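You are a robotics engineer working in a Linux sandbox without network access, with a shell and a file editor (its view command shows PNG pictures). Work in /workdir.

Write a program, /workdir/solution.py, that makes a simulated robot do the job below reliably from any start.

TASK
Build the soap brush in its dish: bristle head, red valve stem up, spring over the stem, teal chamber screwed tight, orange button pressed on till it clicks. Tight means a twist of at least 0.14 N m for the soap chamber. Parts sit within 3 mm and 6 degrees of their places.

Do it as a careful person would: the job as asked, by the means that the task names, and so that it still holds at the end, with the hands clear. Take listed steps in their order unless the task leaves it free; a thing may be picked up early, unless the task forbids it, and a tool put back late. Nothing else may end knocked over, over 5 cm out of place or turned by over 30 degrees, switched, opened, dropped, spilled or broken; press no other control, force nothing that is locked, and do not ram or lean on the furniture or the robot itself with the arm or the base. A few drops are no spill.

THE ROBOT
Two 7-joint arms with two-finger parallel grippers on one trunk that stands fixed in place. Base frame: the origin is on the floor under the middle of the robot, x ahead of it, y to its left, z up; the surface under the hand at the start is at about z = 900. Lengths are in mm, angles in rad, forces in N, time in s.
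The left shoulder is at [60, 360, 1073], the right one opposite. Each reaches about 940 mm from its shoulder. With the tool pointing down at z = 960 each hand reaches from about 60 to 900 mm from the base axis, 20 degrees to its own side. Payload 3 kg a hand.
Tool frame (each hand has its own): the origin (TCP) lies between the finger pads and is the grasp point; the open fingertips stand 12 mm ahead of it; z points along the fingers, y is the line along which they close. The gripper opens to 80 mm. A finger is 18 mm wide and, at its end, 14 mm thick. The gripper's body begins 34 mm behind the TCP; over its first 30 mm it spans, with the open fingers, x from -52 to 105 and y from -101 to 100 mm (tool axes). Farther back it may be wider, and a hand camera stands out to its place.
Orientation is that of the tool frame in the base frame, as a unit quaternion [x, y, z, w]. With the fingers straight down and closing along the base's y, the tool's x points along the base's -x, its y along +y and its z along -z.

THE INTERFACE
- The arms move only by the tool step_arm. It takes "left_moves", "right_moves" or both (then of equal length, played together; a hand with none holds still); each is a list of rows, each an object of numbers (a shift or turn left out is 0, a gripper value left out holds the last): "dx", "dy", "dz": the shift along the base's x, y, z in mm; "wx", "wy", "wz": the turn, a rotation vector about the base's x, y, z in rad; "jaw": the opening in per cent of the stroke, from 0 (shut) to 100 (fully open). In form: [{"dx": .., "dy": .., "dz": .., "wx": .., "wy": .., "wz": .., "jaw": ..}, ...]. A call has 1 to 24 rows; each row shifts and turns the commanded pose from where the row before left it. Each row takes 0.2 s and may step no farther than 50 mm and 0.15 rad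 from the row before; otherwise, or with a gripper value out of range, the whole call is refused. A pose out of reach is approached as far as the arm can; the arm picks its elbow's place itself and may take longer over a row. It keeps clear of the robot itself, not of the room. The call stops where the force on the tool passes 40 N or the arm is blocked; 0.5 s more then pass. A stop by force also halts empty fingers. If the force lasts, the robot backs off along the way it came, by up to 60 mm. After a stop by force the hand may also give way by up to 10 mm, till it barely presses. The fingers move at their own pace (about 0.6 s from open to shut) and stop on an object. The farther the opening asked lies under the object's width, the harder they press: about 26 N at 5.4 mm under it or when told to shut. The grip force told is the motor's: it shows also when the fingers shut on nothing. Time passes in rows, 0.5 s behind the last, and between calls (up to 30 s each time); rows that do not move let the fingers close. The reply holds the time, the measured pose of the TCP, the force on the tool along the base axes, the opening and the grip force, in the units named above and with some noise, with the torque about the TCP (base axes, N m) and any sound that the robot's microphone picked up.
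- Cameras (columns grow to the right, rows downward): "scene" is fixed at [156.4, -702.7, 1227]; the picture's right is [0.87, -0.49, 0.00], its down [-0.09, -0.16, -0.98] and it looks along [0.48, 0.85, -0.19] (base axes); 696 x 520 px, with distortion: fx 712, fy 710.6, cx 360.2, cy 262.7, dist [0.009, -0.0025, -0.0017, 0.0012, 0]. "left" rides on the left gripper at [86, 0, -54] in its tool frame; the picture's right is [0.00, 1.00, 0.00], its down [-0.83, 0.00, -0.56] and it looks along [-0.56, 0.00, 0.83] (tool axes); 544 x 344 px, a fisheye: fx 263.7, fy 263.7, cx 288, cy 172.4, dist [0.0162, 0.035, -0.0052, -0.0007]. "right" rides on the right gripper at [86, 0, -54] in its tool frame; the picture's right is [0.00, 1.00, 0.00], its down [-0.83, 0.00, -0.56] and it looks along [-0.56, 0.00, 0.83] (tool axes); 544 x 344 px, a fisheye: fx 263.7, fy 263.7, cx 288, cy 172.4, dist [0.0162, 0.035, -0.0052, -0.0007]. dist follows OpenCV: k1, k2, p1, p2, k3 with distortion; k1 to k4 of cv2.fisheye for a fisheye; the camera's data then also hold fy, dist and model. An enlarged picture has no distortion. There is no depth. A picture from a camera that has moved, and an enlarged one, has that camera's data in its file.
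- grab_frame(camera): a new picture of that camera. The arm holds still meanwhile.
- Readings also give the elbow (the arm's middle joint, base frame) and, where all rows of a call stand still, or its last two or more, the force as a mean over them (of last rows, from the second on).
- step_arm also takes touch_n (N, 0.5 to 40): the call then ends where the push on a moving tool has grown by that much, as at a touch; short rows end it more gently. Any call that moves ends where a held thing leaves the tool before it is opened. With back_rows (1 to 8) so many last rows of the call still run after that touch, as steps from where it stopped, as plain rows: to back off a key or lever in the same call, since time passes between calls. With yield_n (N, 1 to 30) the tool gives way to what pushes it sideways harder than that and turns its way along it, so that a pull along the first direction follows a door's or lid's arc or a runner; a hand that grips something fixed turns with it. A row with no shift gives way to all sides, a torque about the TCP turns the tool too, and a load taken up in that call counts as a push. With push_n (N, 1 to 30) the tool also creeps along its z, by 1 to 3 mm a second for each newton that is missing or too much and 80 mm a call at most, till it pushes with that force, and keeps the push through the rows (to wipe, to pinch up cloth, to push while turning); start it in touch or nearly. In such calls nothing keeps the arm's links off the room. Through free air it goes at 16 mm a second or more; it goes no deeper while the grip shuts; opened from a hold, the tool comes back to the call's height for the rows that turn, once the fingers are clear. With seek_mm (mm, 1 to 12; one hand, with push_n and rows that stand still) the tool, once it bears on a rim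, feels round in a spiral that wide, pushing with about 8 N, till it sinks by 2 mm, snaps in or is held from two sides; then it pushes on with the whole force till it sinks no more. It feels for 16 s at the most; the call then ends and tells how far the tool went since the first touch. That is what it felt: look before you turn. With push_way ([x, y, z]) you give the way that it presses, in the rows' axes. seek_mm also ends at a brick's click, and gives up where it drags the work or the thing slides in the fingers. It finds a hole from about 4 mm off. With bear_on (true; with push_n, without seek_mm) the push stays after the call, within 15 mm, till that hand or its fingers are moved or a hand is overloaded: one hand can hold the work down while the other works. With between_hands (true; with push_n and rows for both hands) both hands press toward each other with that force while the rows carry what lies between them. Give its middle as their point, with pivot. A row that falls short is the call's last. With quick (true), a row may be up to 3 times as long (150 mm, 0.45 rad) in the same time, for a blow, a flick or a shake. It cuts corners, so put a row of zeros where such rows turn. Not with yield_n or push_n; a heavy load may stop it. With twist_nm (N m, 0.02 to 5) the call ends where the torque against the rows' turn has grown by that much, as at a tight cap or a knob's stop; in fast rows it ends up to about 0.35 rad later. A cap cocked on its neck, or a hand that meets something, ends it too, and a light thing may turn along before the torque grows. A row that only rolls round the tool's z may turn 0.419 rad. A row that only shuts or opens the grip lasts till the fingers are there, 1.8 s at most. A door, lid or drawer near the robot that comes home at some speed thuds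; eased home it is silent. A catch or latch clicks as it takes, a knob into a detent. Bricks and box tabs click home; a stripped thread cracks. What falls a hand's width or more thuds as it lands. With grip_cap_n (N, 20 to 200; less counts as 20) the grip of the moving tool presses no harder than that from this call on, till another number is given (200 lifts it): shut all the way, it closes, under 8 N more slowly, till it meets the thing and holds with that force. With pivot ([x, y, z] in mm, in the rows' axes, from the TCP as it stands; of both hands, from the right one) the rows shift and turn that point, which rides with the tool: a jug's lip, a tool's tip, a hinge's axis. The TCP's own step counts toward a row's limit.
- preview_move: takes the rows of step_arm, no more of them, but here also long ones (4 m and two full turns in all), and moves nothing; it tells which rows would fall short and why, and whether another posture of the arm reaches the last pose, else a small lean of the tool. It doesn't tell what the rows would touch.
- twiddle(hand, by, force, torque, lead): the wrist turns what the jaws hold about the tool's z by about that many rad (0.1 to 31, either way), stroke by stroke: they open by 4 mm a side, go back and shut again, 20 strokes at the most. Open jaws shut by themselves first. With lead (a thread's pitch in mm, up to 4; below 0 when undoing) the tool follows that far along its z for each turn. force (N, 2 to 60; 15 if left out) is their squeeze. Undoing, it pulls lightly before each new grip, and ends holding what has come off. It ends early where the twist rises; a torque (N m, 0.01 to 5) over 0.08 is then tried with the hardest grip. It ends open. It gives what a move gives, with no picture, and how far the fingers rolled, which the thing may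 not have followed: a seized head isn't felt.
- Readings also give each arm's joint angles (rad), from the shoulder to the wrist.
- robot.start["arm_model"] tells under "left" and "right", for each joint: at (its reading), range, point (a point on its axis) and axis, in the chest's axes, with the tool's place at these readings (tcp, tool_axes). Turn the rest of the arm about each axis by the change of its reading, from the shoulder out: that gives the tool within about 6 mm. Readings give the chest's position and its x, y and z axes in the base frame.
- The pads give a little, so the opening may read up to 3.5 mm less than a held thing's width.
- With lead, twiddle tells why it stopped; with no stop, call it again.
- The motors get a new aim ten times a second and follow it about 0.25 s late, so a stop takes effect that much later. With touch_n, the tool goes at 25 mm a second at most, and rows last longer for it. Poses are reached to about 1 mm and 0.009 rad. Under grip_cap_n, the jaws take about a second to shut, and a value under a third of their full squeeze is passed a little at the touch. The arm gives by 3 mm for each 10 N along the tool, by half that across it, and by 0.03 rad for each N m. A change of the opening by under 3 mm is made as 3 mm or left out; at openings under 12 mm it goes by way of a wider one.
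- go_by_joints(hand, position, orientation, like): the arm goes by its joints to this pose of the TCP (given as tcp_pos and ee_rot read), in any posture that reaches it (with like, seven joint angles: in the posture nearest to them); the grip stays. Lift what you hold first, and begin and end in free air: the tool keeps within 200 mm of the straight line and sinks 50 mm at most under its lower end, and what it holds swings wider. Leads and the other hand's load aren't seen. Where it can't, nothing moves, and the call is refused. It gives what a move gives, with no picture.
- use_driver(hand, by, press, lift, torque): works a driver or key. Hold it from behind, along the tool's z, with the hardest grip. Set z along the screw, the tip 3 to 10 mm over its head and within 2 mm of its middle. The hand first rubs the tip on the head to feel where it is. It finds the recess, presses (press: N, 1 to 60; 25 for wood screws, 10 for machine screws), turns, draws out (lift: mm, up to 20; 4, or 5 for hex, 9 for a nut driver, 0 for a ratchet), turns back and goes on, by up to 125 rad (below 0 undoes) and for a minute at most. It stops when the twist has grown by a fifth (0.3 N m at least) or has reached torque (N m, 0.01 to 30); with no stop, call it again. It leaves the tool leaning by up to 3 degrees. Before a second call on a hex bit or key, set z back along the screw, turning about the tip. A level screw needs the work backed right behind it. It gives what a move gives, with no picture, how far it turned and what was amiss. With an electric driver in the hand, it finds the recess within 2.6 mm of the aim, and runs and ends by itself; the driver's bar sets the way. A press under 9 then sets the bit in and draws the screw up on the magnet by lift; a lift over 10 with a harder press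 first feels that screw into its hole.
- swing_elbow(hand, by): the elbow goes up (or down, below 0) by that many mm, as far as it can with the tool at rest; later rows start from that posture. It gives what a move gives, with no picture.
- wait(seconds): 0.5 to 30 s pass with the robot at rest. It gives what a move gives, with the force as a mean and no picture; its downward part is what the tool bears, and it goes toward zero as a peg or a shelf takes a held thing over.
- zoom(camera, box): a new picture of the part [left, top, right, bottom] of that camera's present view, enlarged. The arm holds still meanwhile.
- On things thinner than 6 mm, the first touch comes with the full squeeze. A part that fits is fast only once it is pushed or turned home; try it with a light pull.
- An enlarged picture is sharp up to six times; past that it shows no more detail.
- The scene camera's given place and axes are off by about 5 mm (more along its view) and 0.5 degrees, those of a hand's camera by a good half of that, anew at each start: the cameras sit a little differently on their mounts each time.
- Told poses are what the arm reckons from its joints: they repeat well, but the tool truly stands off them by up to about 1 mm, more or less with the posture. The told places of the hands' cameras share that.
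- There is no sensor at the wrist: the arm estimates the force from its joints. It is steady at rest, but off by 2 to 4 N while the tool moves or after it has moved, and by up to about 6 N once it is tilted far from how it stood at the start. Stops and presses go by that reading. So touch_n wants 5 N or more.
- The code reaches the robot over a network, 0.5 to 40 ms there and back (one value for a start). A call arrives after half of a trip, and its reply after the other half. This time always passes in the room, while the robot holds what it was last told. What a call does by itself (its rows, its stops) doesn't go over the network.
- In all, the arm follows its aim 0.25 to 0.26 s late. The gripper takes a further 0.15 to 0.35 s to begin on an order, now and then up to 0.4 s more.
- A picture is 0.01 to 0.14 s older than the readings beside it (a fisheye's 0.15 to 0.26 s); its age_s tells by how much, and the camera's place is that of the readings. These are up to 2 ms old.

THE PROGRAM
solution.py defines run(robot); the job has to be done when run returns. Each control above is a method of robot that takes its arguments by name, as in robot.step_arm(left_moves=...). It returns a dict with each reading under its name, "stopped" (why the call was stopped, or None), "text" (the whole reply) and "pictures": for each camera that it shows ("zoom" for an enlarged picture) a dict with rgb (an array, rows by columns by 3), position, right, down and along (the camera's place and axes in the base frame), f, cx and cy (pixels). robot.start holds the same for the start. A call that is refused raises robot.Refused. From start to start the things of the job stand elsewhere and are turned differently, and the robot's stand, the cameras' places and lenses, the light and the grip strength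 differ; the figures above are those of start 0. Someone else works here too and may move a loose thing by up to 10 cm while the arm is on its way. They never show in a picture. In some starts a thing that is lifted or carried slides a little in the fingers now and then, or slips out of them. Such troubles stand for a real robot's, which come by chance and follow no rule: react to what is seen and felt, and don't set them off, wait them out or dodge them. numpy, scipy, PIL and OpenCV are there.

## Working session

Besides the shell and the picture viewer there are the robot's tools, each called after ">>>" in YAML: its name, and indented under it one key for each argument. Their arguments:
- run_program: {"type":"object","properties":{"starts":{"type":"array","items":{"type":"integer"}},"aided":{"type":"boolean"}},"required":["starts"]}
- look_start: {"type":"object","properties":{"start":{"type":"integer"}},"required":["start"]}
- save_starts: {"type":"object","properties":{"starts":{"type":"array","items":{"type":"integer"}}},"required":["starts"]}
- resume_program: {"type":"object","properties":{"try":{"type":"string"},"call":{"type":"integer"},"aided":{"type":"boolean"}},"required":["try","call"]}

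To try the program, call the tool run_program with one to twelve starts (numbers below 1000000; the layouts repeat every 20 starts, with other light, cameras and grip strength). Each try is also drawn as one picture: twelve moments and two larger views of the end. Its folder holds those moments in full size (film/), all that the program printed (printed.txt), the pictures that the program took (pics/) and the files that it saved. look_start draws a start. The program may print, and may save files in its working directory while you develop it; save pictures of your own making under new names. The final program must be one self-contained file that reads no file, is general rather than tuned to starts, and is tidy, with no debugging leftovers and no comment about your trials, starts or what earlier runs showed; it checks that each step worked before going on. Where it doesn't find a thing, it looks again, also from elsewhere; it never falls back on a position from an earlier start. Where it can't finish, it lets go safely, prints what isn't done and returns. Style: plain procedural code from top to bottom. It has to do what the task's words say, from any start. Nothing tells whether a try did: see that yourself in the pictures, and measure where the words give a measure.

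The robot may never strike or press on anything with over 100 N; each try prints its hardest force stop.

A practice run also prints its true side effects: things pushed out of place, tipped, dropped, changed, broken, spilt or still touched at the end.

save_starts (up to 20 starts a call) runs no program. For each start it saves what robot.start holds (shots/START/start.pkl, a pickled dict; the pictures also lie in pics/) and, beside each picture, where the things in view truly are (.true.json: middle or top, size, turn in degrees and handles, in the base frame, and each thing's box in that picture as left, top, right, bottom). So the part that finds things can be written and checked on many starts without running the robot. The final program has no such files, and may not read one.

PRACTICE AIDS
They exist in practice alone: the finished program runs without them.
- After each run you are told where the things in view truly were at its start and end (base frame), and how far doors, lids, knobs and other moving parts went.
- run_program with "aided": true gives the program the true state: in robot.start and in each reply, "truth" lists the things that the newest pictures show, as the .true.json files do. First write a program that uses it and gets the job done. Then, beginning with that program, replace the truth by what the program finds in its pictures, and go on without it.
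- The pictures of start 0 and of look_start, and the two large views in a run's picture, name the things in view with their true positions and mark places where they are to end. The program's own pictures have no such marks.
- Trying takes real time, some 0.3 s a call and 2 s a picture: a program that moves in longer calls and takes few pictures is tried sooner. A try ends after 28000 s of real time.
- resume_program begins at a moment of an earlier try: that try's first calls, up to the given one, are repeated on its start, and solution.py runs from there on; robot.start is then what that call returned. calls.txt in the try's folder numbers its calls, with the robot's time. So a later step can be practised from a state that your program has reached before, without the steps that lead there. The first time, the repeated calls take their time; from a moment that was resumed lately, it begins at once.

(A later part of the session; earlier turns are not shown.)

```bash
                        releases[key] = plan_release(hand, name, held)[1] + 25 * abs(lean_for(held))
                    cost = releases[key] + 3 * (hand not in offsets) + 2 * (aim[hand][2, 3] > 1200)
                    if cost < min([plan[0] for plan in plans], default=np.inf):
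                        cost += strain(hand, name, tool, beside) + 15 * clutter(name, tool)
                        plans.append((cost, hand, yaw, lean, pose))
    cost, hand, yaw, lean, places[name] = min(plans, key=lambda plan: plan[0])
    if cost > 100:
        forget(name)
        misses.append((name, missing[name]))
        raise Trouble(f'no hand can get at the {name}')
    return hand, yaw, lean


def take(hand, name, tool):
    """Lowers the open hand over a part and shuts it."""
    if move(hand, tool, step=5, touch=6) and aim[hand][2, 3] > tool[2, 3] + 2:
        barred.append((name, yaw_of(hand, tool)))
        raise Trouble(f'the hand met something beside the {name}')
    set_jaw(hand, 0)
    if not -4.5 < now[hand + '_opening'] - GRIP_WIDTH[name] < 2:
        raise Trouble(f'the fingers did not close on the {name}')


def pick(name):
    """Takes a part, from a side where nothing lies in the fingers' way."""
    for _ in range(3):
        hand, yaw, lean = plan_grasp(name)
        if hand not in offsets:
            calibrate(hand)
        tool = grasp_tool(name, places[name], yaw, lean)
        travel(hand, raised(tool, top_of([name]) + 30))
        set_jaw(hand, OPENING[name])
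        look_at(hand, name)
        tool = grasp_tool(name, places[name], yaw, lean)
        if clutter(name, tool) < 0.1:
            break
    move(hand, raised(tool, top_of([name]) + 20))
    take(hand, name, tool)
    held = np.linalg.inv(tool_pose(hand)) @ places[name]
    grip = out_of(held, GRIP_HEIGHT[name] * UP) * [1, 0, 1]
    held = pose_at(grip, tool_turn(0, lean_for(held)).inv()) @ pose_at(-GRIP_HEIGHT[name] * UP)
    load.update(hand=hand, name=name, held=held, taken_at=tool)


def let_go(hand, name):
    load.clear()
    set_jaw(hand, OPENING[name])
    move(hand, raised(aim[hand], max(top_of([name] + built), aim[hand][2, 3]) + 28))


def put(name):
    """Carries the held part to the brush and lowers it into its seat."""
    hand, base = load['hand'], BASE[name]
    above = (top_of(['dish'] + built) + 22 - TABLE - SEAT[name]) * UP
    trials = [0, 0, 1.4, -1.4, 2.8, -2.8]
    for _ in range(10):
        yaw, cost = plan_release(hand, name, load['held'])
        if cost > 100 or not trials:
            break
        travel(hand, pose_at(above) @ seated_tool(name, load['held'], yaw))
        pic = snap(hand, np.vstack([skin(name, places[name]), skin(base, places[base])]), 7)
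        pose, quality = fit_held(pic, name, places[name])
        if quality > FAIR_FIT:
            places[name], load['held'] = pose, np.linalg.inv(pic['tool']) @ pose
        pose, quality = fit_near(pic, base, places[base], 12)
        if quality < FAIR_FIT:
            raise Trouble(f'the {base} is not where it was seen')
        note_place(base, pose, pic)
        seat = seated_tool(name, load['held'], yaw)
        if apart(seat, aim[hand]) > 6:
            continue
        # The picture tells least along the camera's direction, so further trials spread along it.
        seat = pose_at(trials.pop(0) * np.array([np.cos(yaw), np.sin(yaw), 0])) @ seat
        move(hand, pose_at(above - 12 * UP) @ seat)
        move(hand, pose_at(-3 * UP) @ seat, step=3, touch=6)
        if places[name][2, 3] < TABLE + SEAT[name] + 2.5:
            return let_go(hand, name)
        move(hand, pose_at(above) @ seat)
    barred.append((base, yaw))
    raise Trouble(f'the {name} does not go in')


def install(name):
    pick(name)
    hand = load['hand']
    put(name)
    if not examine(hand, name):
        raise Trouble(f'the {name} does not sit right')


def grip_chamber(hand, yaw):
    tool = grasp_tool('chamber', places['chamber'], yaw, 0)
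    if 'button' in built:
        tool = pose_at(7 * UP) @ tool
    travel(hand, raised(tool, top_of(built) + 18))
    set_jaw(hand, OPENING['chamber'])
    take(hand, 'chamber', tool)


def bracing(hand, axis, force, count):
    """Rows that keep the tool over the axis while its push grows by that force, which bends the arm outward."""
    way = bearing(hand, axis)
    dx, dy = (axis - aim[hand][:3, 3])[:2] - 0.085 * force * np.array([np.cos(way), np.sin(way)])
    return [dict(dx=dx / count, dy=dy / count)] * count


def screw():
    """Screws the chamber down, pressing the head into the dish so that it does not turn along."""
    hand = go_over_brush()
    look_at(hand, 'chamber', rise=4)
    axis, home = places['chamber'][:3, 3], TABLE + SEAT['chamber'] - THREAD_TURNS * THREAD_PITCH
    turns, stops = (axis[2] - home) / THREAD_PITCH, 0
    start = middle_yaw(hand, axis) + 2.3
    grip_chamber(hand, start)
    for _ in range(8):
        if turns > 0.3:
            angle = min(4.4, (turns - 0.1) * 2 * np.pi)
            play(hand, bracing(hand, axis, 10, 3) + [dict(wz=-angle / 20)] * 20, push_n=10)
            play(hand, bracing(hand, axis, -10, 5), push_n=1)
            turns -= angle / (2 * np.pi)
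        else:
            while stops < 2 and yaw_of(hand, aim[hand]) > start - 3.2:
                play(hand, bracing(hand, axis, 25, 5), push_n=25)
                stopped = play(hand, [dict(wz=-0.05)] * 24, push_n=25, twist_nm=0.22)
                stops = stops + 1 if 'torque grew' in str(stopped) else 0
            play(hand, bracing(hand, axis, 0, 5), push_n=1)
        if stops == 2:
            break
        set_jaw(hand, OPENING['chamber'])
        move(hand, pose_at([*axis[:2], aim[hand][2, 3]], tool_turn(start)))
        set_jaw(hand, 0)
    let_go(hand, 'chamber')
    look_at(hand, 'chamber', rise=8)
    if stops < 2 or places['chamber'][2, 3] > home + 1.5:
        raise Trouble('the chamber is not tight')
    done.add('tight')


def press():
    """Presses the button home with the shut fingertips."""
    hand = go_over_brush()
    look_at(hand, 'button', rise=4)
    place = out_of(places['button'], (HEIGHT['button'] + 12) * UP)
    tool = pose_at(place, tool_turn(bearing(hand, place)))
    travel(hand, pose_at(14 * UP) @ tool)
    set_jaw(hand, 0)
    for force in (12, 18, 25):
        move(hand, pose_at(-10 * UP) @ tool, step=1.5, touch=force)
        move(hand, pose_at(14 * UP) @ tool)
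        if 'clicked' in done:
            return set_jaw(hand, OPENING['chamber'])
    raise Trouble('the button did not click')


def centre(tolerance):
    """Sets the brush back into the middle of the dish where it has crept away from there."""
    for attempt in range(4):
        hand = go_over_brush()
        look_at(hand, 'dish')
        look_at(hand, 'chamber')
        shift = (places['dish'] - places['chamber'])[:3, 3] * [1, 1, 0]
        if np.linalg.norm(shift) < tolerance + 0.25 * attempt:
            return
        grip_chamber(hand, bearing(hand, places['dish'][:3, 3]))
        goal = pose_at(shift) @ tool_pose(hand)
        move(hand, pose_at(3 * UP) @ aim[hand])
        move(hand, pose_at(3 * UP) @ goal)
        move(hand, pose_at(-4 * UP) @ goal, step=2, touch=6)
        places.update({name: pose_at(shift) @ places[name] for name in built})
        let_go(hand, 'chamber')
    raise Trouble('the brush is off the middle of its dish')


def free_hands():
    """Sets down what is being carried where it was taken, and lifts the hands clear."""
    if load:
        hand, name, tool = load['hand'], load['name'], load['taken_at']
        travel(hand, pose_at(20 * UP) @ tool)
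        move(hand, pose_at(-1 * UP) @ tool, step=3, touch=6)
        let_go(hand, name)
    for hand in SIDE:
        aim[hand] = tool_pose(hand)
        if now[hand + '_grip_force'] > 5:
            set_jaw(hand, min(now[hand + '_opening'] + 14, 80))
        if aim[hand][2, 3] < clear_level(hand, aim[hand]):
            move(hand, raised(aim[hand], clear_level(hand, aim[hand])))


def build():
    """Does all the steps that are still to be done."""
    for name in BASE:
        if missing:
            search()
        if name == 'button' and name not in built:
            if 'tight' not in done:
                screw()
            centre(1.2)
        if name not in built:
            install(name)
    if 'clicked' not in done:
        press()
    centre(1.5)
    if not examine(go_over_brush(), 'button'):
        raise Trouble('the button does not sit right')


def run(robot):
    now.update(robot.start, robot=robot)
    aim.update({hand: tool_pose(hand) for hand in SIDE})
    missing.update(dict.fromkeys(SHAPES, raised((aim['left'] + aim['right']) / 2, TABLE)[:3, 3]))
    for attempt in range(15):
        try:
            if attempt:
                free_hands()
                if 'dish' in places:
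                    review()
            build()
            print('The brush is built.')
            break
        except (Trouble, robot.Refused) as trouble:
            print(f'Trouble: {trouble}.')
    else:
        undone = [f'{name} not in place' for name in BASE if name not in built]
        undone += ['chamber not tight'] * ('tight' not in done) + ['button not clicked'] * ('clicked' not in done)
        print('Not done: ' + ', '.join(undone or ['brush not checked in the middle of its dish']) + '.')
    try:
        free_hands()
        for hand in SIDE:
            if aim[hand][2, 3] < TABLE + 200:
                move(hand, lookout(hand, aim[hand][:3, 3], 0, TABLE + 250))
    except (Trouble, robot.Refused) as trouble:
        print(f'Not done: the hands are not clear, as {trouble}.')
E
python3 - <<'E'
s=open('/workdir/dev/wrap.py').read()
s=s.replace("('fit_upright', 'fit_held', 'spot', 'fit_loose')","('fit_near', 'fit_held', 'spot', 'fit_askew')")
s=s.replace("""        t0 = _time.process_time(); before""","""        if _S.get('in'): return f(pic, name, *a, **k)
        _S['in'] = 1
        t0 = _time.process_time(); before""").replace("pose, q = out[:2]","pose, q = out[:2]; _S['in'] = 0")
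s=s.replace("'SOUNDS', sounds","done").replace("'press', 'stand_up'","'press', 'review', 'free_hands', 'lay_down'")
s=s.replace("""    r = _call(name, **kw); _S['n'] += 1
""","""    try: _call(name, **kw)
    finally: _S['n'] += 1; _note(name, kw, _S['r'])
    return _S['r']
class _Spy:
    def __init__(s, r): s.r = r; s.start = r.start; s.Refused = r.Refused
    def __getattr__(s, n):
        def f(**k):
            _S['r'] = getattr(s.r, n)(**k); return _S['r']
        return f
def _note(name, kw, r):
""").replace("_run(robot)","_run(_Spy(robot))").replace("r['stopped'][:110]","r['stopped'][:(24 if 'asked' in r['stopped'] else 300)]")
open('/workdir/dev/wrap.py','w').write(s)
s=open('/workdir/dev/rp.py').read()
open('/workdir/dev/rp.py','w').write(s)
E
awk 'length>120' dev/main.py; python3 -m pyflakes dev/main.py; cat dev/main.py dev/wrap.py > solution.py; python3 -c "import solution"
```

```text
python3.13: No module named pyflakes
```

```bash
cd /workdir && cat dev/main.py | sed -n 1,470p
```

```text
"""Builds the soap brush in its dish: head, valve, spring, chamber (screwed tight) and button.

Every part is round, so it is found and measured by fitting its known outline to the sharp edges in
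enlarged pictures of the hands' cameras. Lengths are in mm; a pose is a 4 x 4 matrix whose origin is
the middle of the part's foot and whose z is the part's axis.
"""
import cv2
import numpy as np
from scipy.spatial import cKDTree
from scipy.spatial.transform import Rotation as Rot

TABLE = 900.0
UP = np.array([0.0, 0.0, 1.0])
SIDE = {'left': 1, 'right': -1}
MOUNT_AXES = np.array([[0, 1, 0], [-0.829, 0, -0.5592], [-0.5592, 0, 0.829]])
MOUNT_PLACE = np.array([86.0, 0.0, -54.0])

# Profiles as (radius, height over the foot, kind of edge), from the foot outward and up.
HIDDEN, SHARP, SMOOTH = 0, 1, 2
SHAPES = {
    'dish': [(0, 0, 0), (34, 0, 0), (43.1, 16, 1), (39, 16, 1), (30.5, 5, 1), (0, 5, 0)],
    'head': [(0, 0, 0), (27.9, 0, 0), (25, 21, 0), (27.05, 21, 1), (27.05, 33, 1), (26.2, 34.3, 1),
             (17.75, 34.3, 0), (17.75, 44.55, 1), (16.55, 46, 1), (10.85, 46, 1), (9.4, 44.4, 1), (9.4, 34, 0),
             (0, 34, 0)],
    'valve': [(0, 0, 0), (8, 0, 0), (8.85, 0.85, 1), (8.85, 18, 1), (4, 18, 1), (4.05, 41.9, 2), (2.5, 44, 1),
              (0, 44, 0)],
    'spring': [(6.3, 1.3, 0), (6, 1, 2), (6, 0.5, 2), (6.3, 0.2, 2), (6.8, 0.2, 2), (7.1, 0.5, 2), (7.1, 23.6, 2),
               (6.8, 23.9, 2), (6.3, 23.9, 2), (6, 23.6, 2), (6, 23.1, 2), (6.3, 22.8, 0)],
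    'chamber': [(19, 0, 0), (25.95, 0.2, 1), (26.05, 39.9, 1), (23.55, 46.9, 2), (20.05, 52, 1), (15.1, 52, 1),
                (14, 50.4, 1), (14, 40, 0), (19, 30, 0)],
    'button': [(0, 0, 0), (13, 0, 1), (13, 5.9, 0), (20.05, 5.9, 1), (20.05, 15.9, 2), (16.1, 20.9, 2), (9, 23, 2),
               (0, 23.5, 2)],
}
RADIUS = {name: max(r for r, _, _ in shape) for name, shape in SHAPES.items()}
HEIGHT = {name: max(z for _, z, _ in shape) for name, shape in SHAPES.items()}
TINT_HEIGHT = dict(dish=5, head=30, valve=12, spring=12, chamber=20, button=12)

# The share of an outline that has to lie on edges for a fit to count, and for it to be beyond doubt.
FAIR_FIT = 0.28
SURE_FIT = dict(dish=0.42, head=0.42, valve=0.42, spring=0.55, chamber=0.4, button=0.6)

# For each part: what it goes on, its foot's height over the counter there, and how it is gripped.
BASE = dict(head='dish', valve='head', spring='valve', chamber='head', button='chamber')
SEAT = dict(head=5, valve=39, spring=57, chamber=45, button=86)
GRIP_HEIGHT = dict(head=34, valve=35, spring=21, chamber=34, button=19)
GRIP_WIDTH = dict(head=54, valve=8, spring=15, chamber=52, button=40)
OPENING = dict(head=74, valve=28, spring=24, chamber=72, button=54)
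THREAD_TURNS, THREAD_PITCH = 2, 3.0

now = {}        # the robot and its latest readings
aim = {}        # each hand's commanded pose
offsets = {}    # how far each hand's camera sits from its told place, in tool axes
places = {}     # each part's pose
views = {}      # the picture in which it was last seen
missing = {}    # for each part that has to be searched for, where to begin
misses = []     # where a part was expected and not seen, as (name, place)
barred = []     # turns of the hand that did not work out, as (name of the part worked at, yaw)
load = {}       # the part that is being carried: its name, hand, pose in the tool, and where it was taken
built = []      # the parts that sit in the dish
done = set()    # 'tight' once the chamber is, 'clicked' once the button has


class Trouble(Exception):
    """A step did not work out and has to be tried anew."""


# ---------------------------------------------------------------- geometry

def pose_at(place, turn=None):
    pose = np.eye(4)
    pose[:3, 3] = place
    if turn is not None:
        pose[:3, :3] = turn.as_matrix()
    return pose


def turn_of(pose):
    return Rot.from_matrix(pose[:3, :3])


def into(pose, points):
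    return (points - pose[:3, 3]) @ pose[:3, :3]


def out_of(pose, points):
    return points @ pose[:3, :3].T + pose[:3, 3]


def nudged(pose, change, height):
    """The pose shifted, and turned about the point at that height on its axis, in the base's axes."""
    middle = out_of(pose, height * UP)
    return pose_at(middle + change[:3], Rot.from_rotvec(change[3:])) @ pose_at(-middle) @ pose


def raised(pose, height):
    return pose_at((height - pose[2, 3]) * UP) @ pose


def apart(a, b):
    return np.hypot(*(a[:2, 3] - b[:2, 3]))


def tilt_of(pose):
    return np.degrees(np.arccos(np.clip(pose[2, 2], -1, 1)))


def lying(pose):
    return 45 < tilt_of(pose) < 135


def wrapped(angle):
    return (angle + np.pi) % (2 * np.pi) - np.pi


def grid(*spans):
    """All points of a regular grid; each of its axes is given as (half span, step)."""
    axes = [np.linspace(-half, half, 2 * int(half / step) + 1) for half, step in spans]
    return np.stack(np.meshgrid(*axes), -1).reshape(-1, len(spans))


def solid_table(shape):
    table = np.zeros((560, 460), np.uint8)
    corners = np.array([(r, z) for r, z, _ in shape]) * 10 + [0, 10]
    cv2.fillPoly(table, [corners.round().astype(np.int32)], 1)
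    return cv2.erode(table, np.ones((3, 3), np.uint8)).astype(bool)


SOLIDS = {name: solid_table(shape) for name, shape in SHAPES.items()}
MOUNT = pose_at(MOUNT_PLACE, Rot.from_matrix(MOUNT_AXES.T))


def inside(name, pose, points):
    p = into(pose, points)
    r = np.minimum(np.hypot(p[..., 0], p[..., 1]) * 10, 459).astype(int)
    return SOLIDS[name][np.clip(p[..., 2] * 10 + 10, 0, 559).astype(int), r]


def skin(name, pose):
    """Points all over a part."""
    a = np.linspace(0, 2 * np.pi, 16, endpoint=False)
    return out_of(pose, np.vstack([np.c_[r * np.cos(a), r * np.sin(a), z + 0 * a] for r, z, _ in SHAPES[name]]))


def grounded(name, pose):
    return pose_at((TABLE - skin(name, pose)[:, 2].min()) * UP) @ pose


def top_of(names):
    return max(skin(name, places[name])[:, 2].max() for name in names)


def fingertips(opening):
    tips = grid((9, 4.5), (7, 3.5), (0, 1)) + [0, opening / 2 + 7, 12]
    return np.vstack([tips, tips * [1, -1, 1]])


def underside():
    """Points on the side of the gripper's body and of its camera that faces the work."""
    return np.vstack([grid((43, 43), (100, 20), (0, 1)) + [-9, 0, -34], grid((0, 1), (30, 15), (0, 1)) + [105, 0, -38]])


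def hand_gaps(tool, opening, points):
    """How far each point lies from the fingers, their links, the gripper's body and its camera."""
    p = into(tool, points)
    p[..., 1] = abs(p[..., 1])
    jaw = opening / 2
    boxes = [((-9, jaw + 0.8, -12), (9, jaw + 15, 12)), ((-11, jaw + 4, -34), (11, jaw + 36, -12)),
             ((-52, -1, -200), (35, 101, -34)), ((35, -1, -90), (105, 32, -38))]
    return np.min([np.maximum(low - p, p - high).max(-1) for low, high in boxes], axis=0)


# ---------------------------------------------------------------- seeing

def read_picture(raw, hand):
    """A picture with its sharp edges and with the poses of its camera and tool."""
    image = np.sqrt(raw['rgb'].astype(np.float32) + 6)
    slopes = []
    for width in (0.9, 2.5):
        soft = cv2.GaussianBlur(image, (0, 0), width)
        slopes.append((cv2.Sobel(soft, cv2.CV_32F, 1, 0) + 1j * cv2.Sobel(soft, cv2.CV_32F, 0, 1)) / 8)
    fine, coarse = (np.linalg.norm(s, axis=2).astype(np.float32) for s in slopes)
    angle = np.angle((slopes[0] ** 2).sum(2)).astype(np.float32)
    v, u = np.indices(fine.shape, np.float32)
    du, dv = np.cos(angle / 2), np.sin(angle / 2)
    ahead, behind = (cv2.remap(fine, u + k * du, v + k * dv, cv2.INTER_LINEAR) for k in (1, -1))
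    sharp = np.maximum(fine - 1.25 * coarse, 0)
    grain = 3 * np.percentile(fine, 20) + 0.02
    weight = ((fine >= ahead) & (fine > behind)) * sharp ** 2 / (sharp ** 2 + grain ** 2)
    weight[:3] = weight[-3:] = weight[:, :3] = weight[:, -3:] = 0
    strong = weight > 0.3
    shift = (ahead - behind)[strong] / (2 * (2 * fine - ahead - behind)[strong])
    edges = np.c_[u[strong] + shift * du[strong], v[strong] + shift * dv[strong],
                  3 * np.cos(angle[strong]), 3 * np.sin(angle[strong])]
    turn = Rot.from_matrix(np.array([raw['right'], raw['down'], raw['along']]).T)
    camera = pose_at(now[hand + '_tcp_pos'] + turn.apply(MOUNT_AXES @ (MOUNT_PLACE + offsets.get(hand, 0))), turn)
    return dict(rgb=raw['rgb'], f=raw['f'], centre=np.array([raw['cx'], raw['cy']]), camera=camera,
                tool=tool_pose(hand), opening=now[hand + '_opening'], holding=load.get('name'),
                field=np.dstack([weight * np.cos(angle), weight * np.sin(angle)]).astype(np.float32),
                edges=edges, weights=weight[strong], tree=cKDTree(edges), cache={})


def project(pic, points):
    p = into(pic['camera'], points)
    return pic['centre'] + pic['f'] * p[..., :2] / np.maximum(p[..., 2:], 1)


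def in_view(pic, points):
    pixels = project(pic, points)
    return ((pixels > 3) & (pixels < np.array(pic['rgb'].shape[1::-1]) - 4)).all(-1)


def values_at(pic, image, points):
    shown = in_view(pic, points)
    u, v = (project(pic, points) * shown[:, None]).astype(int).T
    return image[v, u] * shown


def behind_hand(pic, points):
    trail = points[:, None] + np.linspace(0.01, 0.8, 40)[:, None] * (pic['camera'][:3, 3] - points)[:, None]
    return ((hand_gaps(pic['tool'], pic['opening'], trail) < 0) & (into(pic['tool'], trail)[..., 0] < 35)).any(1)


def tint(pic, name):
    """Where the picture has the part's colour (for the spring: its dense, sharp edges), from 0 to 1."""
    r, g, b = np.moveaxis(cv2.blur(pic['rgb'], (3, 3)).astype(np.float32) + 5, 2, 0)
    sharp = np.linalg.norm(pic['field'], axis=2)
    if name == 'spring':
        mask = cv2.blur(sharp, (15, 15)) > 0.09
    elif name == 'valve':
        mask = (r > 1.35 * g) & (r > 1.3 * b) & (g < 1.5 * b)
    elif name == 'button':
        mask = (r > 1.1 * g) & (g > 1.25 * b)
    elif name == 'chamber':
        mask = (g > 1.4 * r) & (b > 1.4 * r)
    else:
        mask = (g > 50) & (r > 0.65 * g) & (r < 1.2 * g) & (b > 0.7 * g)
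    return cv2.blur(mask.astype(np.float32), (7, 7))


def outline(name, eye, spacing):
    """Points and directions of the edges that a part shows to an eye, all in the part's own frame."""
    shape = np.array(SHAPES[name], float)
    away, side = np.hypot(*eye[:2]) + 1e-6, np.arctan2(eye[1], eye[0])
    normals = np.diff(shape[:, 1::-1], axis=0) * [1, -1]
    lines = []
    for k, (r, z, kind) in enumerate(shape):
        if kind == HIDDEN or r == 0:
            continue
        a = side + np.linspace(0, 2 * np.pi, int(2 * np.pi * r / spacing) + 4, endpoint=False)
        if kind == SMOOTH:
            facing = normals[k - 1:k + 1] @ [away * np.cos(a - side) - r, np.full_like(a, eye[2] - z)]
            a = a[facing[0] * facing[1] < 0]
        lines.append(np.c_[r * np.cos(a), r * np.sin(a), z + 0 * a, -np.sin(a), np.cos(a), 0 * a])
        if shape[k + 1, 2] == HIDDEN or normals[k, 0] <= 0:
            continue
        graze = (r - normals[k, 1] * (eye[2] - z) / normals[k, 0]) / away
        if abs(graze) < 1:
            for a in side + np.arccos(graze) * np.array([1, -1]):
                start, end = np.c_[shape[k:k + 2, :1] * [np.cos(a), np.sin(a)], shape[k:k + 2, 1]]
                length = np.linalg.norm(end - start)
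                count = int(length / spacing + 0.5)
                t = (np.arange(count)[:, None] + 0.5) / max(count, 1)
                lines.append(np.c_[start + t * (end - start), 0 * t + (end - start) / length])
    lines = np.vstack(lines)
    return lines[:, :3], lines[:, 3:]


def seen_outline(pic, name, pose, spacing):
    """The points of a part's outline that nothing hides, and the outline's normals in the picture."""
    eye = pic['camera'][:3, 3]
    points, ways = outline(name, into(pose, eye), spacing)
    points, ways = out_of(pose, points), ways @ pose[:3, :3].T
    rays = (eye - points) / np.linalg.norm(eye - points, axis=1, keepdims=True)
    trail = points[:, None] + np.r_[np.arange(0.7, 6, 0.6), np.arange(6, 80, 2.0)][:, None] * rays[:, None]
    seen = in_view(pic, points) & ~behind_hand(pic, points)
    for other, other_pose in {**places, name: pose}.items():
        if np.linalg.norm(other_pose[:3, 3] - pose[:3, 3]) < 130:
            seen &= ~inside(other, other_pose, trail).any(1)
    if name == pic['holding'] == 'button':
        # The button is soft, and as narrow as the grip makes it.
        across = pic['tool'][:3, 1]
        points -= np.outer((points - pose[:3, 3]) @ across, across) * (1 - (pic['opening'] + 0.5) / GRIP_WIDTH[name])
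    along = project(pic, points + 0.01 * ways) - project(pic, points)
    normals = along[:, ::-1] * [1, -1] / (np.linalg.norm(along, axis=1, keepdims=True) + 1e-12)
    return points[seen], normals[seen]


def doubled(normals):
    """Directions with their angles doubled, so that opposite ones are alike."""
    return np.c_[normals[:, 0] ** 2 - normals[:, 1] ** 2, 2 * normals[:, 0] * normals[:, 1]]


def best_of(fits):
    return max(fits, key=lambda fit: fit[1])


def slide(pic, name, pose, shifts, blur):
    """The pose after the shift that lays its outline best on edges of like direction, and the score."""
    points, normals = seen_outline(pic, name, pose, min(blur, RADIUS[name] / 5))
    if len(points) < 15:
        return pose, 0.0
    if blur not in pic['cache']:
        field = cv2.GaussianBlur(pic['field'], (0, 0), blur) * blur * 2.5
        pic['cache'][blur] = field / np.maximum(np.linalg.norm(field, axis=2, keepdims=True), 1)
    scores = []
    for some in np.array_split(shifts, len(shifts) // 2000 + 1):
        pixels = project(pic, points + some[:, None]).astype(np.float32)
        found = cv2.remap(pic['cache'][blur], pixels, None, cv2.INTER_LINEAR)
        scores.extend(np.einsum('spk,pk->s', found, doubled(normals)) / len(points))
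    return pose_at(shifts[np.argmax(scores)]) @ pose, max(scores)


def refine(pic, name, pose, shifts, turns=()):
    """Fits a pose to the edges by blending in these shifts and turns, each of a likely size; gives its quality too."""
    changes = np.array([[*shift, 0, 0, 0] for shift in shifts] + [[0, 0, 0, *turn] for turn in turns])
    amounts, middle = np.zeros(len(changes)), HEIGHT[name] / 2
    for reach in (2.5, 2.0, 1.5, 1.2, 1.2):
        trial = nudged(pose, amounts @ changes, middle)
        points, normals = seen_outline(pic, name, trial, 1.0)
        if len(points) < 3.5 * RADIUS[name]:
            return pose, 0.0
        own, pixels = into(trial, points), project(pic, points)
        distance, nearest = pic['tree'].query(np.c_[pixels, 3 * doubled(normals)])
        trust = pic['weights'][nearest] * np.exp(-0.5 * (distance / reach) ** 2)
        errors = ((pic['edges'][nearest, :2] - pixels) * normals).sum(1)
        moved = [out_of(nudged(pose, amounts @ changes + change / 1000, middle), own) for change in changes]
        slopes = 1000 * ((project(pic, np.array(moved)) - pixels) * normals).sum(2)
        amounts += np.linalg.solve(slopes * trust @ slopes.T + np.eye(len(amounts)), slopes * trust @ errors - amounts)
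    return nudged(pose, amounts @ changes, middle), trust.mean()


def fit_near(pic, name, guess, span, rise=0.0):
    """Fits a part within span of the guess and within rise of its height; one that lies may have turned too."""
    ray = out_of(guess, HEIGHT[name] / 2 * UP) - pic['camera'][:3, 3]
    ray /= np.linalg.norm(ray)
    down = np.cross(ray, pic['camera'][:3, 0])
    down /= np.linalg.norm(down)
    axes = np.array([np.cross(down, ray), down, ray]) if rise else np.eye(3)
    pose = guess
    for blur, across, along, turn in ((3.0, (span, 0.75), (1.3 * rise, 2), (0.27, 0.09)),
                                      (1.2, (1.2, 0.24), (min(rise, 2), 0.5), (0.05, 0.025))):
        turns = grid(turn)[:, 0] if lying(guess) else [0]
        starts = [nudged(pose, np.r_[0, 0, 0, angle * UP], HEIGHT[name] / 2) for angle in turns]
        pose, _ = best_of(slide(pic, name, start, grid(across, across, along) @ axes, blur) for start in starts)
    return refine(pic, name, pose, np.diag([2, 2, rise]), [0.1 * UP * lying(guess)])


def fit_askew(pic, name, guess):
    """Fits a part near its seat, where it may also sit too high or tilted."""
    pose, quality = fit_near(pic, name, guess, 9, rise=7)
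    if quality > SURE_FIT[name] - 0.12 * (name == 'spring'):
        return pose, quality
    fits = [(pose, quality)]
    for tilt in grid((0.42, 0.14), (0.42, 0.14)):
        if np.linalg.norm(tilt) < 0.45:
            pose, _ = fit_near(pic, name, nudged(guess, np.r_[0, 0, 3, tilt, 0], HEIGHT[name] / 2), 9, rise=7)
            pose, quality = refine(pic, name, pose, 2 * np.eye(3), 0.05 * np.eye(3)[:2])
            fits.append((pose, quality - 0.07))
    return best_of(fits)


def fit_held(pic, name, guess):
    """Fits the part in the fingers, which may have slid or turned since it was last seen."""
    x, y, z = pic['tool'][:3, :3].T
    axis = guess[:3, 2]
    pose, _ = slide(pic, name, guess, grid((0.7, 0.35), (1.4, 0.35)) @ [y, axis], 2.0)
    pose, quality = refine(pic, name, pose, [0.5 * y, 0.5 * axis])
    if quality > FAIR_FIT and np.linalg.norm((pose - guess)[:3, 3]) < 1.3:
        return pose, quality
    fits = [(pose, quality)]
    for swing in np.radians(np.arange(-28, 29, 4)):
        pose = nudged(guess, np.r_[-4 * UP, swing * y], GRIP_HEIGHT[name])
        pose, _ = slide(pic, name, pose, grid((7, 0.7), (0.7, 0.7), (12, 0.7)) @ [x, y, z], 3.0)
        pose, quality = refine(pic, name, pose, [x, y, z], [0.01 * x, 0.03 * y])
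        fits.append((pose, quality - 0.04 - 0.1 * abs(swing)))
    return best_of(fits)


def rests(name, toppled):
    """The poses in which a part can rest on the counter, with its middle over the origin."""
    turns = [(0, 0)]
    if toppled and name != 'dish':
        turns += [(90, heading) for heading in range(0, 180 if name == 'spring' else 360, 12)]
    if toppled and name in ('head', 'chamber', 'button'):
        turns += [(180, 0)]
    turns = [Rot.from_euler('yz', turn, degrees=True) for turn in turns]
    return [grounded(name, pose_at(0, turn) @ pose_at(-HEIGHT[name] / 2 * UP)) for turn in turns]


def spot(pic, name, toppled):
    """The likeliest pose of a part that rests on the counter, anywhere in the picture, and its quality."""
    step, colour = max(1.5, RADIUS[name] / 12), tint(pic, name)
    spots = grid((520, step), (520, step), (0, 1)) + pic['camera'][:3, 3] * [1, 1, 0]
    for corner in grid((RADIUS[name], RADIUS[name]), (RADIUS[name], RADIUS[name]), (0, 1))[::2]:
        spots = spots[in_view(pic, spots + 0.7 * corner + (TABLE + 10) * UP)]
    for other, pose in places.items():
        if other not in built and other != load.get('name'):
            spots = spots[np.hypot(*(spots - out_of(pose, HEIGHT[other] / 2 * UP))[:, :2].T) > RADIUS[other]]
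    wrong = [np.hypot(*(spots - place)[:, :2].T) < 15 for other, place in misses if other == name]
    spots = spots[sum(wrong, np.zeros(len(spots))) < 2]
    found = []
    for rest in rests(name, toppled):
        likely = spots[values_at(pic, colour, spots + out_of(rest, TINT_HEIGHT[name] * UP)) > 0.5]
        tiles = np.round(likely[:, :2] / 50) @ [1000, 1]
        for tile in np.unique(tiles):
            chosen = likely[tiles == tile]
            found.append(slide(pic, name, pose_at(chosen.mean(0)) @ rest, chosen - chosen.mean(0), 1.4 * step))
    found.sort(key=lambda fit: -fit[1])
    fits = [fit_near(pic, name, pose, 3, rise=16) for pose, _ in found[:8 if toppled else 3]]
    fits = [(pose, quality) for pose, quality in fits if behind_hand(pic, skin(name, pose)).mean() < 0.25]
    return best_of(fits + [(None, 0.0)])


# ---------------------------------------------------------------- moving

def call(name, **arguments):
    """Calls the robot, and keeps track of the readings, of the button's click and of the part that is carried."""
    reply = getattr(now['robot'], name)(**arguments)
    now.update(reply)
    if 'tight' in done and 'snap' in str(reply.get('heard')):
        done.add('clicked')
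    if load:
        places[load['name']] = tool_pose(load['hand']) @ load['held']
        if now[load['hand'] + '_opening'] < 3:
            dropped = load['name']
            load.clear()
            forget(dropped)
            raise Trouble(f'the {dropped} slipped out of the fingers')
    return reply


def tool_pose(hand):
    return pose_at(now[hand + '_tcp_pos'], Rot.from_quat(now[hand + '_ee_rot']))


def tool_turn(yaw, lean=0.0):
    """Fingers down, the camera looking along yaw, and the fingers leaning that way by lean."""
    return Rot.from_euler('ZY', [yaw, -lean]) * Rot.from_quat([0, 1, 0, 0])


def shoulder(hand):
    return np.array([60.0, 360.0 * SIDE[hand], 1073.0])


def bearing(hand, place):
    x, y, _ = place - shoulder(hand)
    return np.arctan2(y, x)


def middle_yaw(hand, place):
    """The yaw at which the last joint is in the middle of its range."""
    return bearing(hand, place) - SIDE[hand] * np.pi / 4


def yaw_of(hand, tool):
    middle = middle_yaw(hand, tool[:3, 3])
    return middle + wrapped(np.arctan2(-tool[0, 1], tool[1, 1]) - middle)


def stretch(hand, tool):
    """The distance from shoulder to wrist at this pose of the tool; the straight arm spans 719."""
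    flange = tool[:3, 3] - 207 * tool[:3, 2] - shoulder(hand)
    along = flange @ tool[:3, 2]
    return np.hypot(along, np.linalg.norm(flange - along * tool[:3, 2]) - 88)


def play(hand, rows, **options):
    """Plays the rows; returns why they were stopped, or None."""
    try:
        for first in range(0, len(rows), 24):
```

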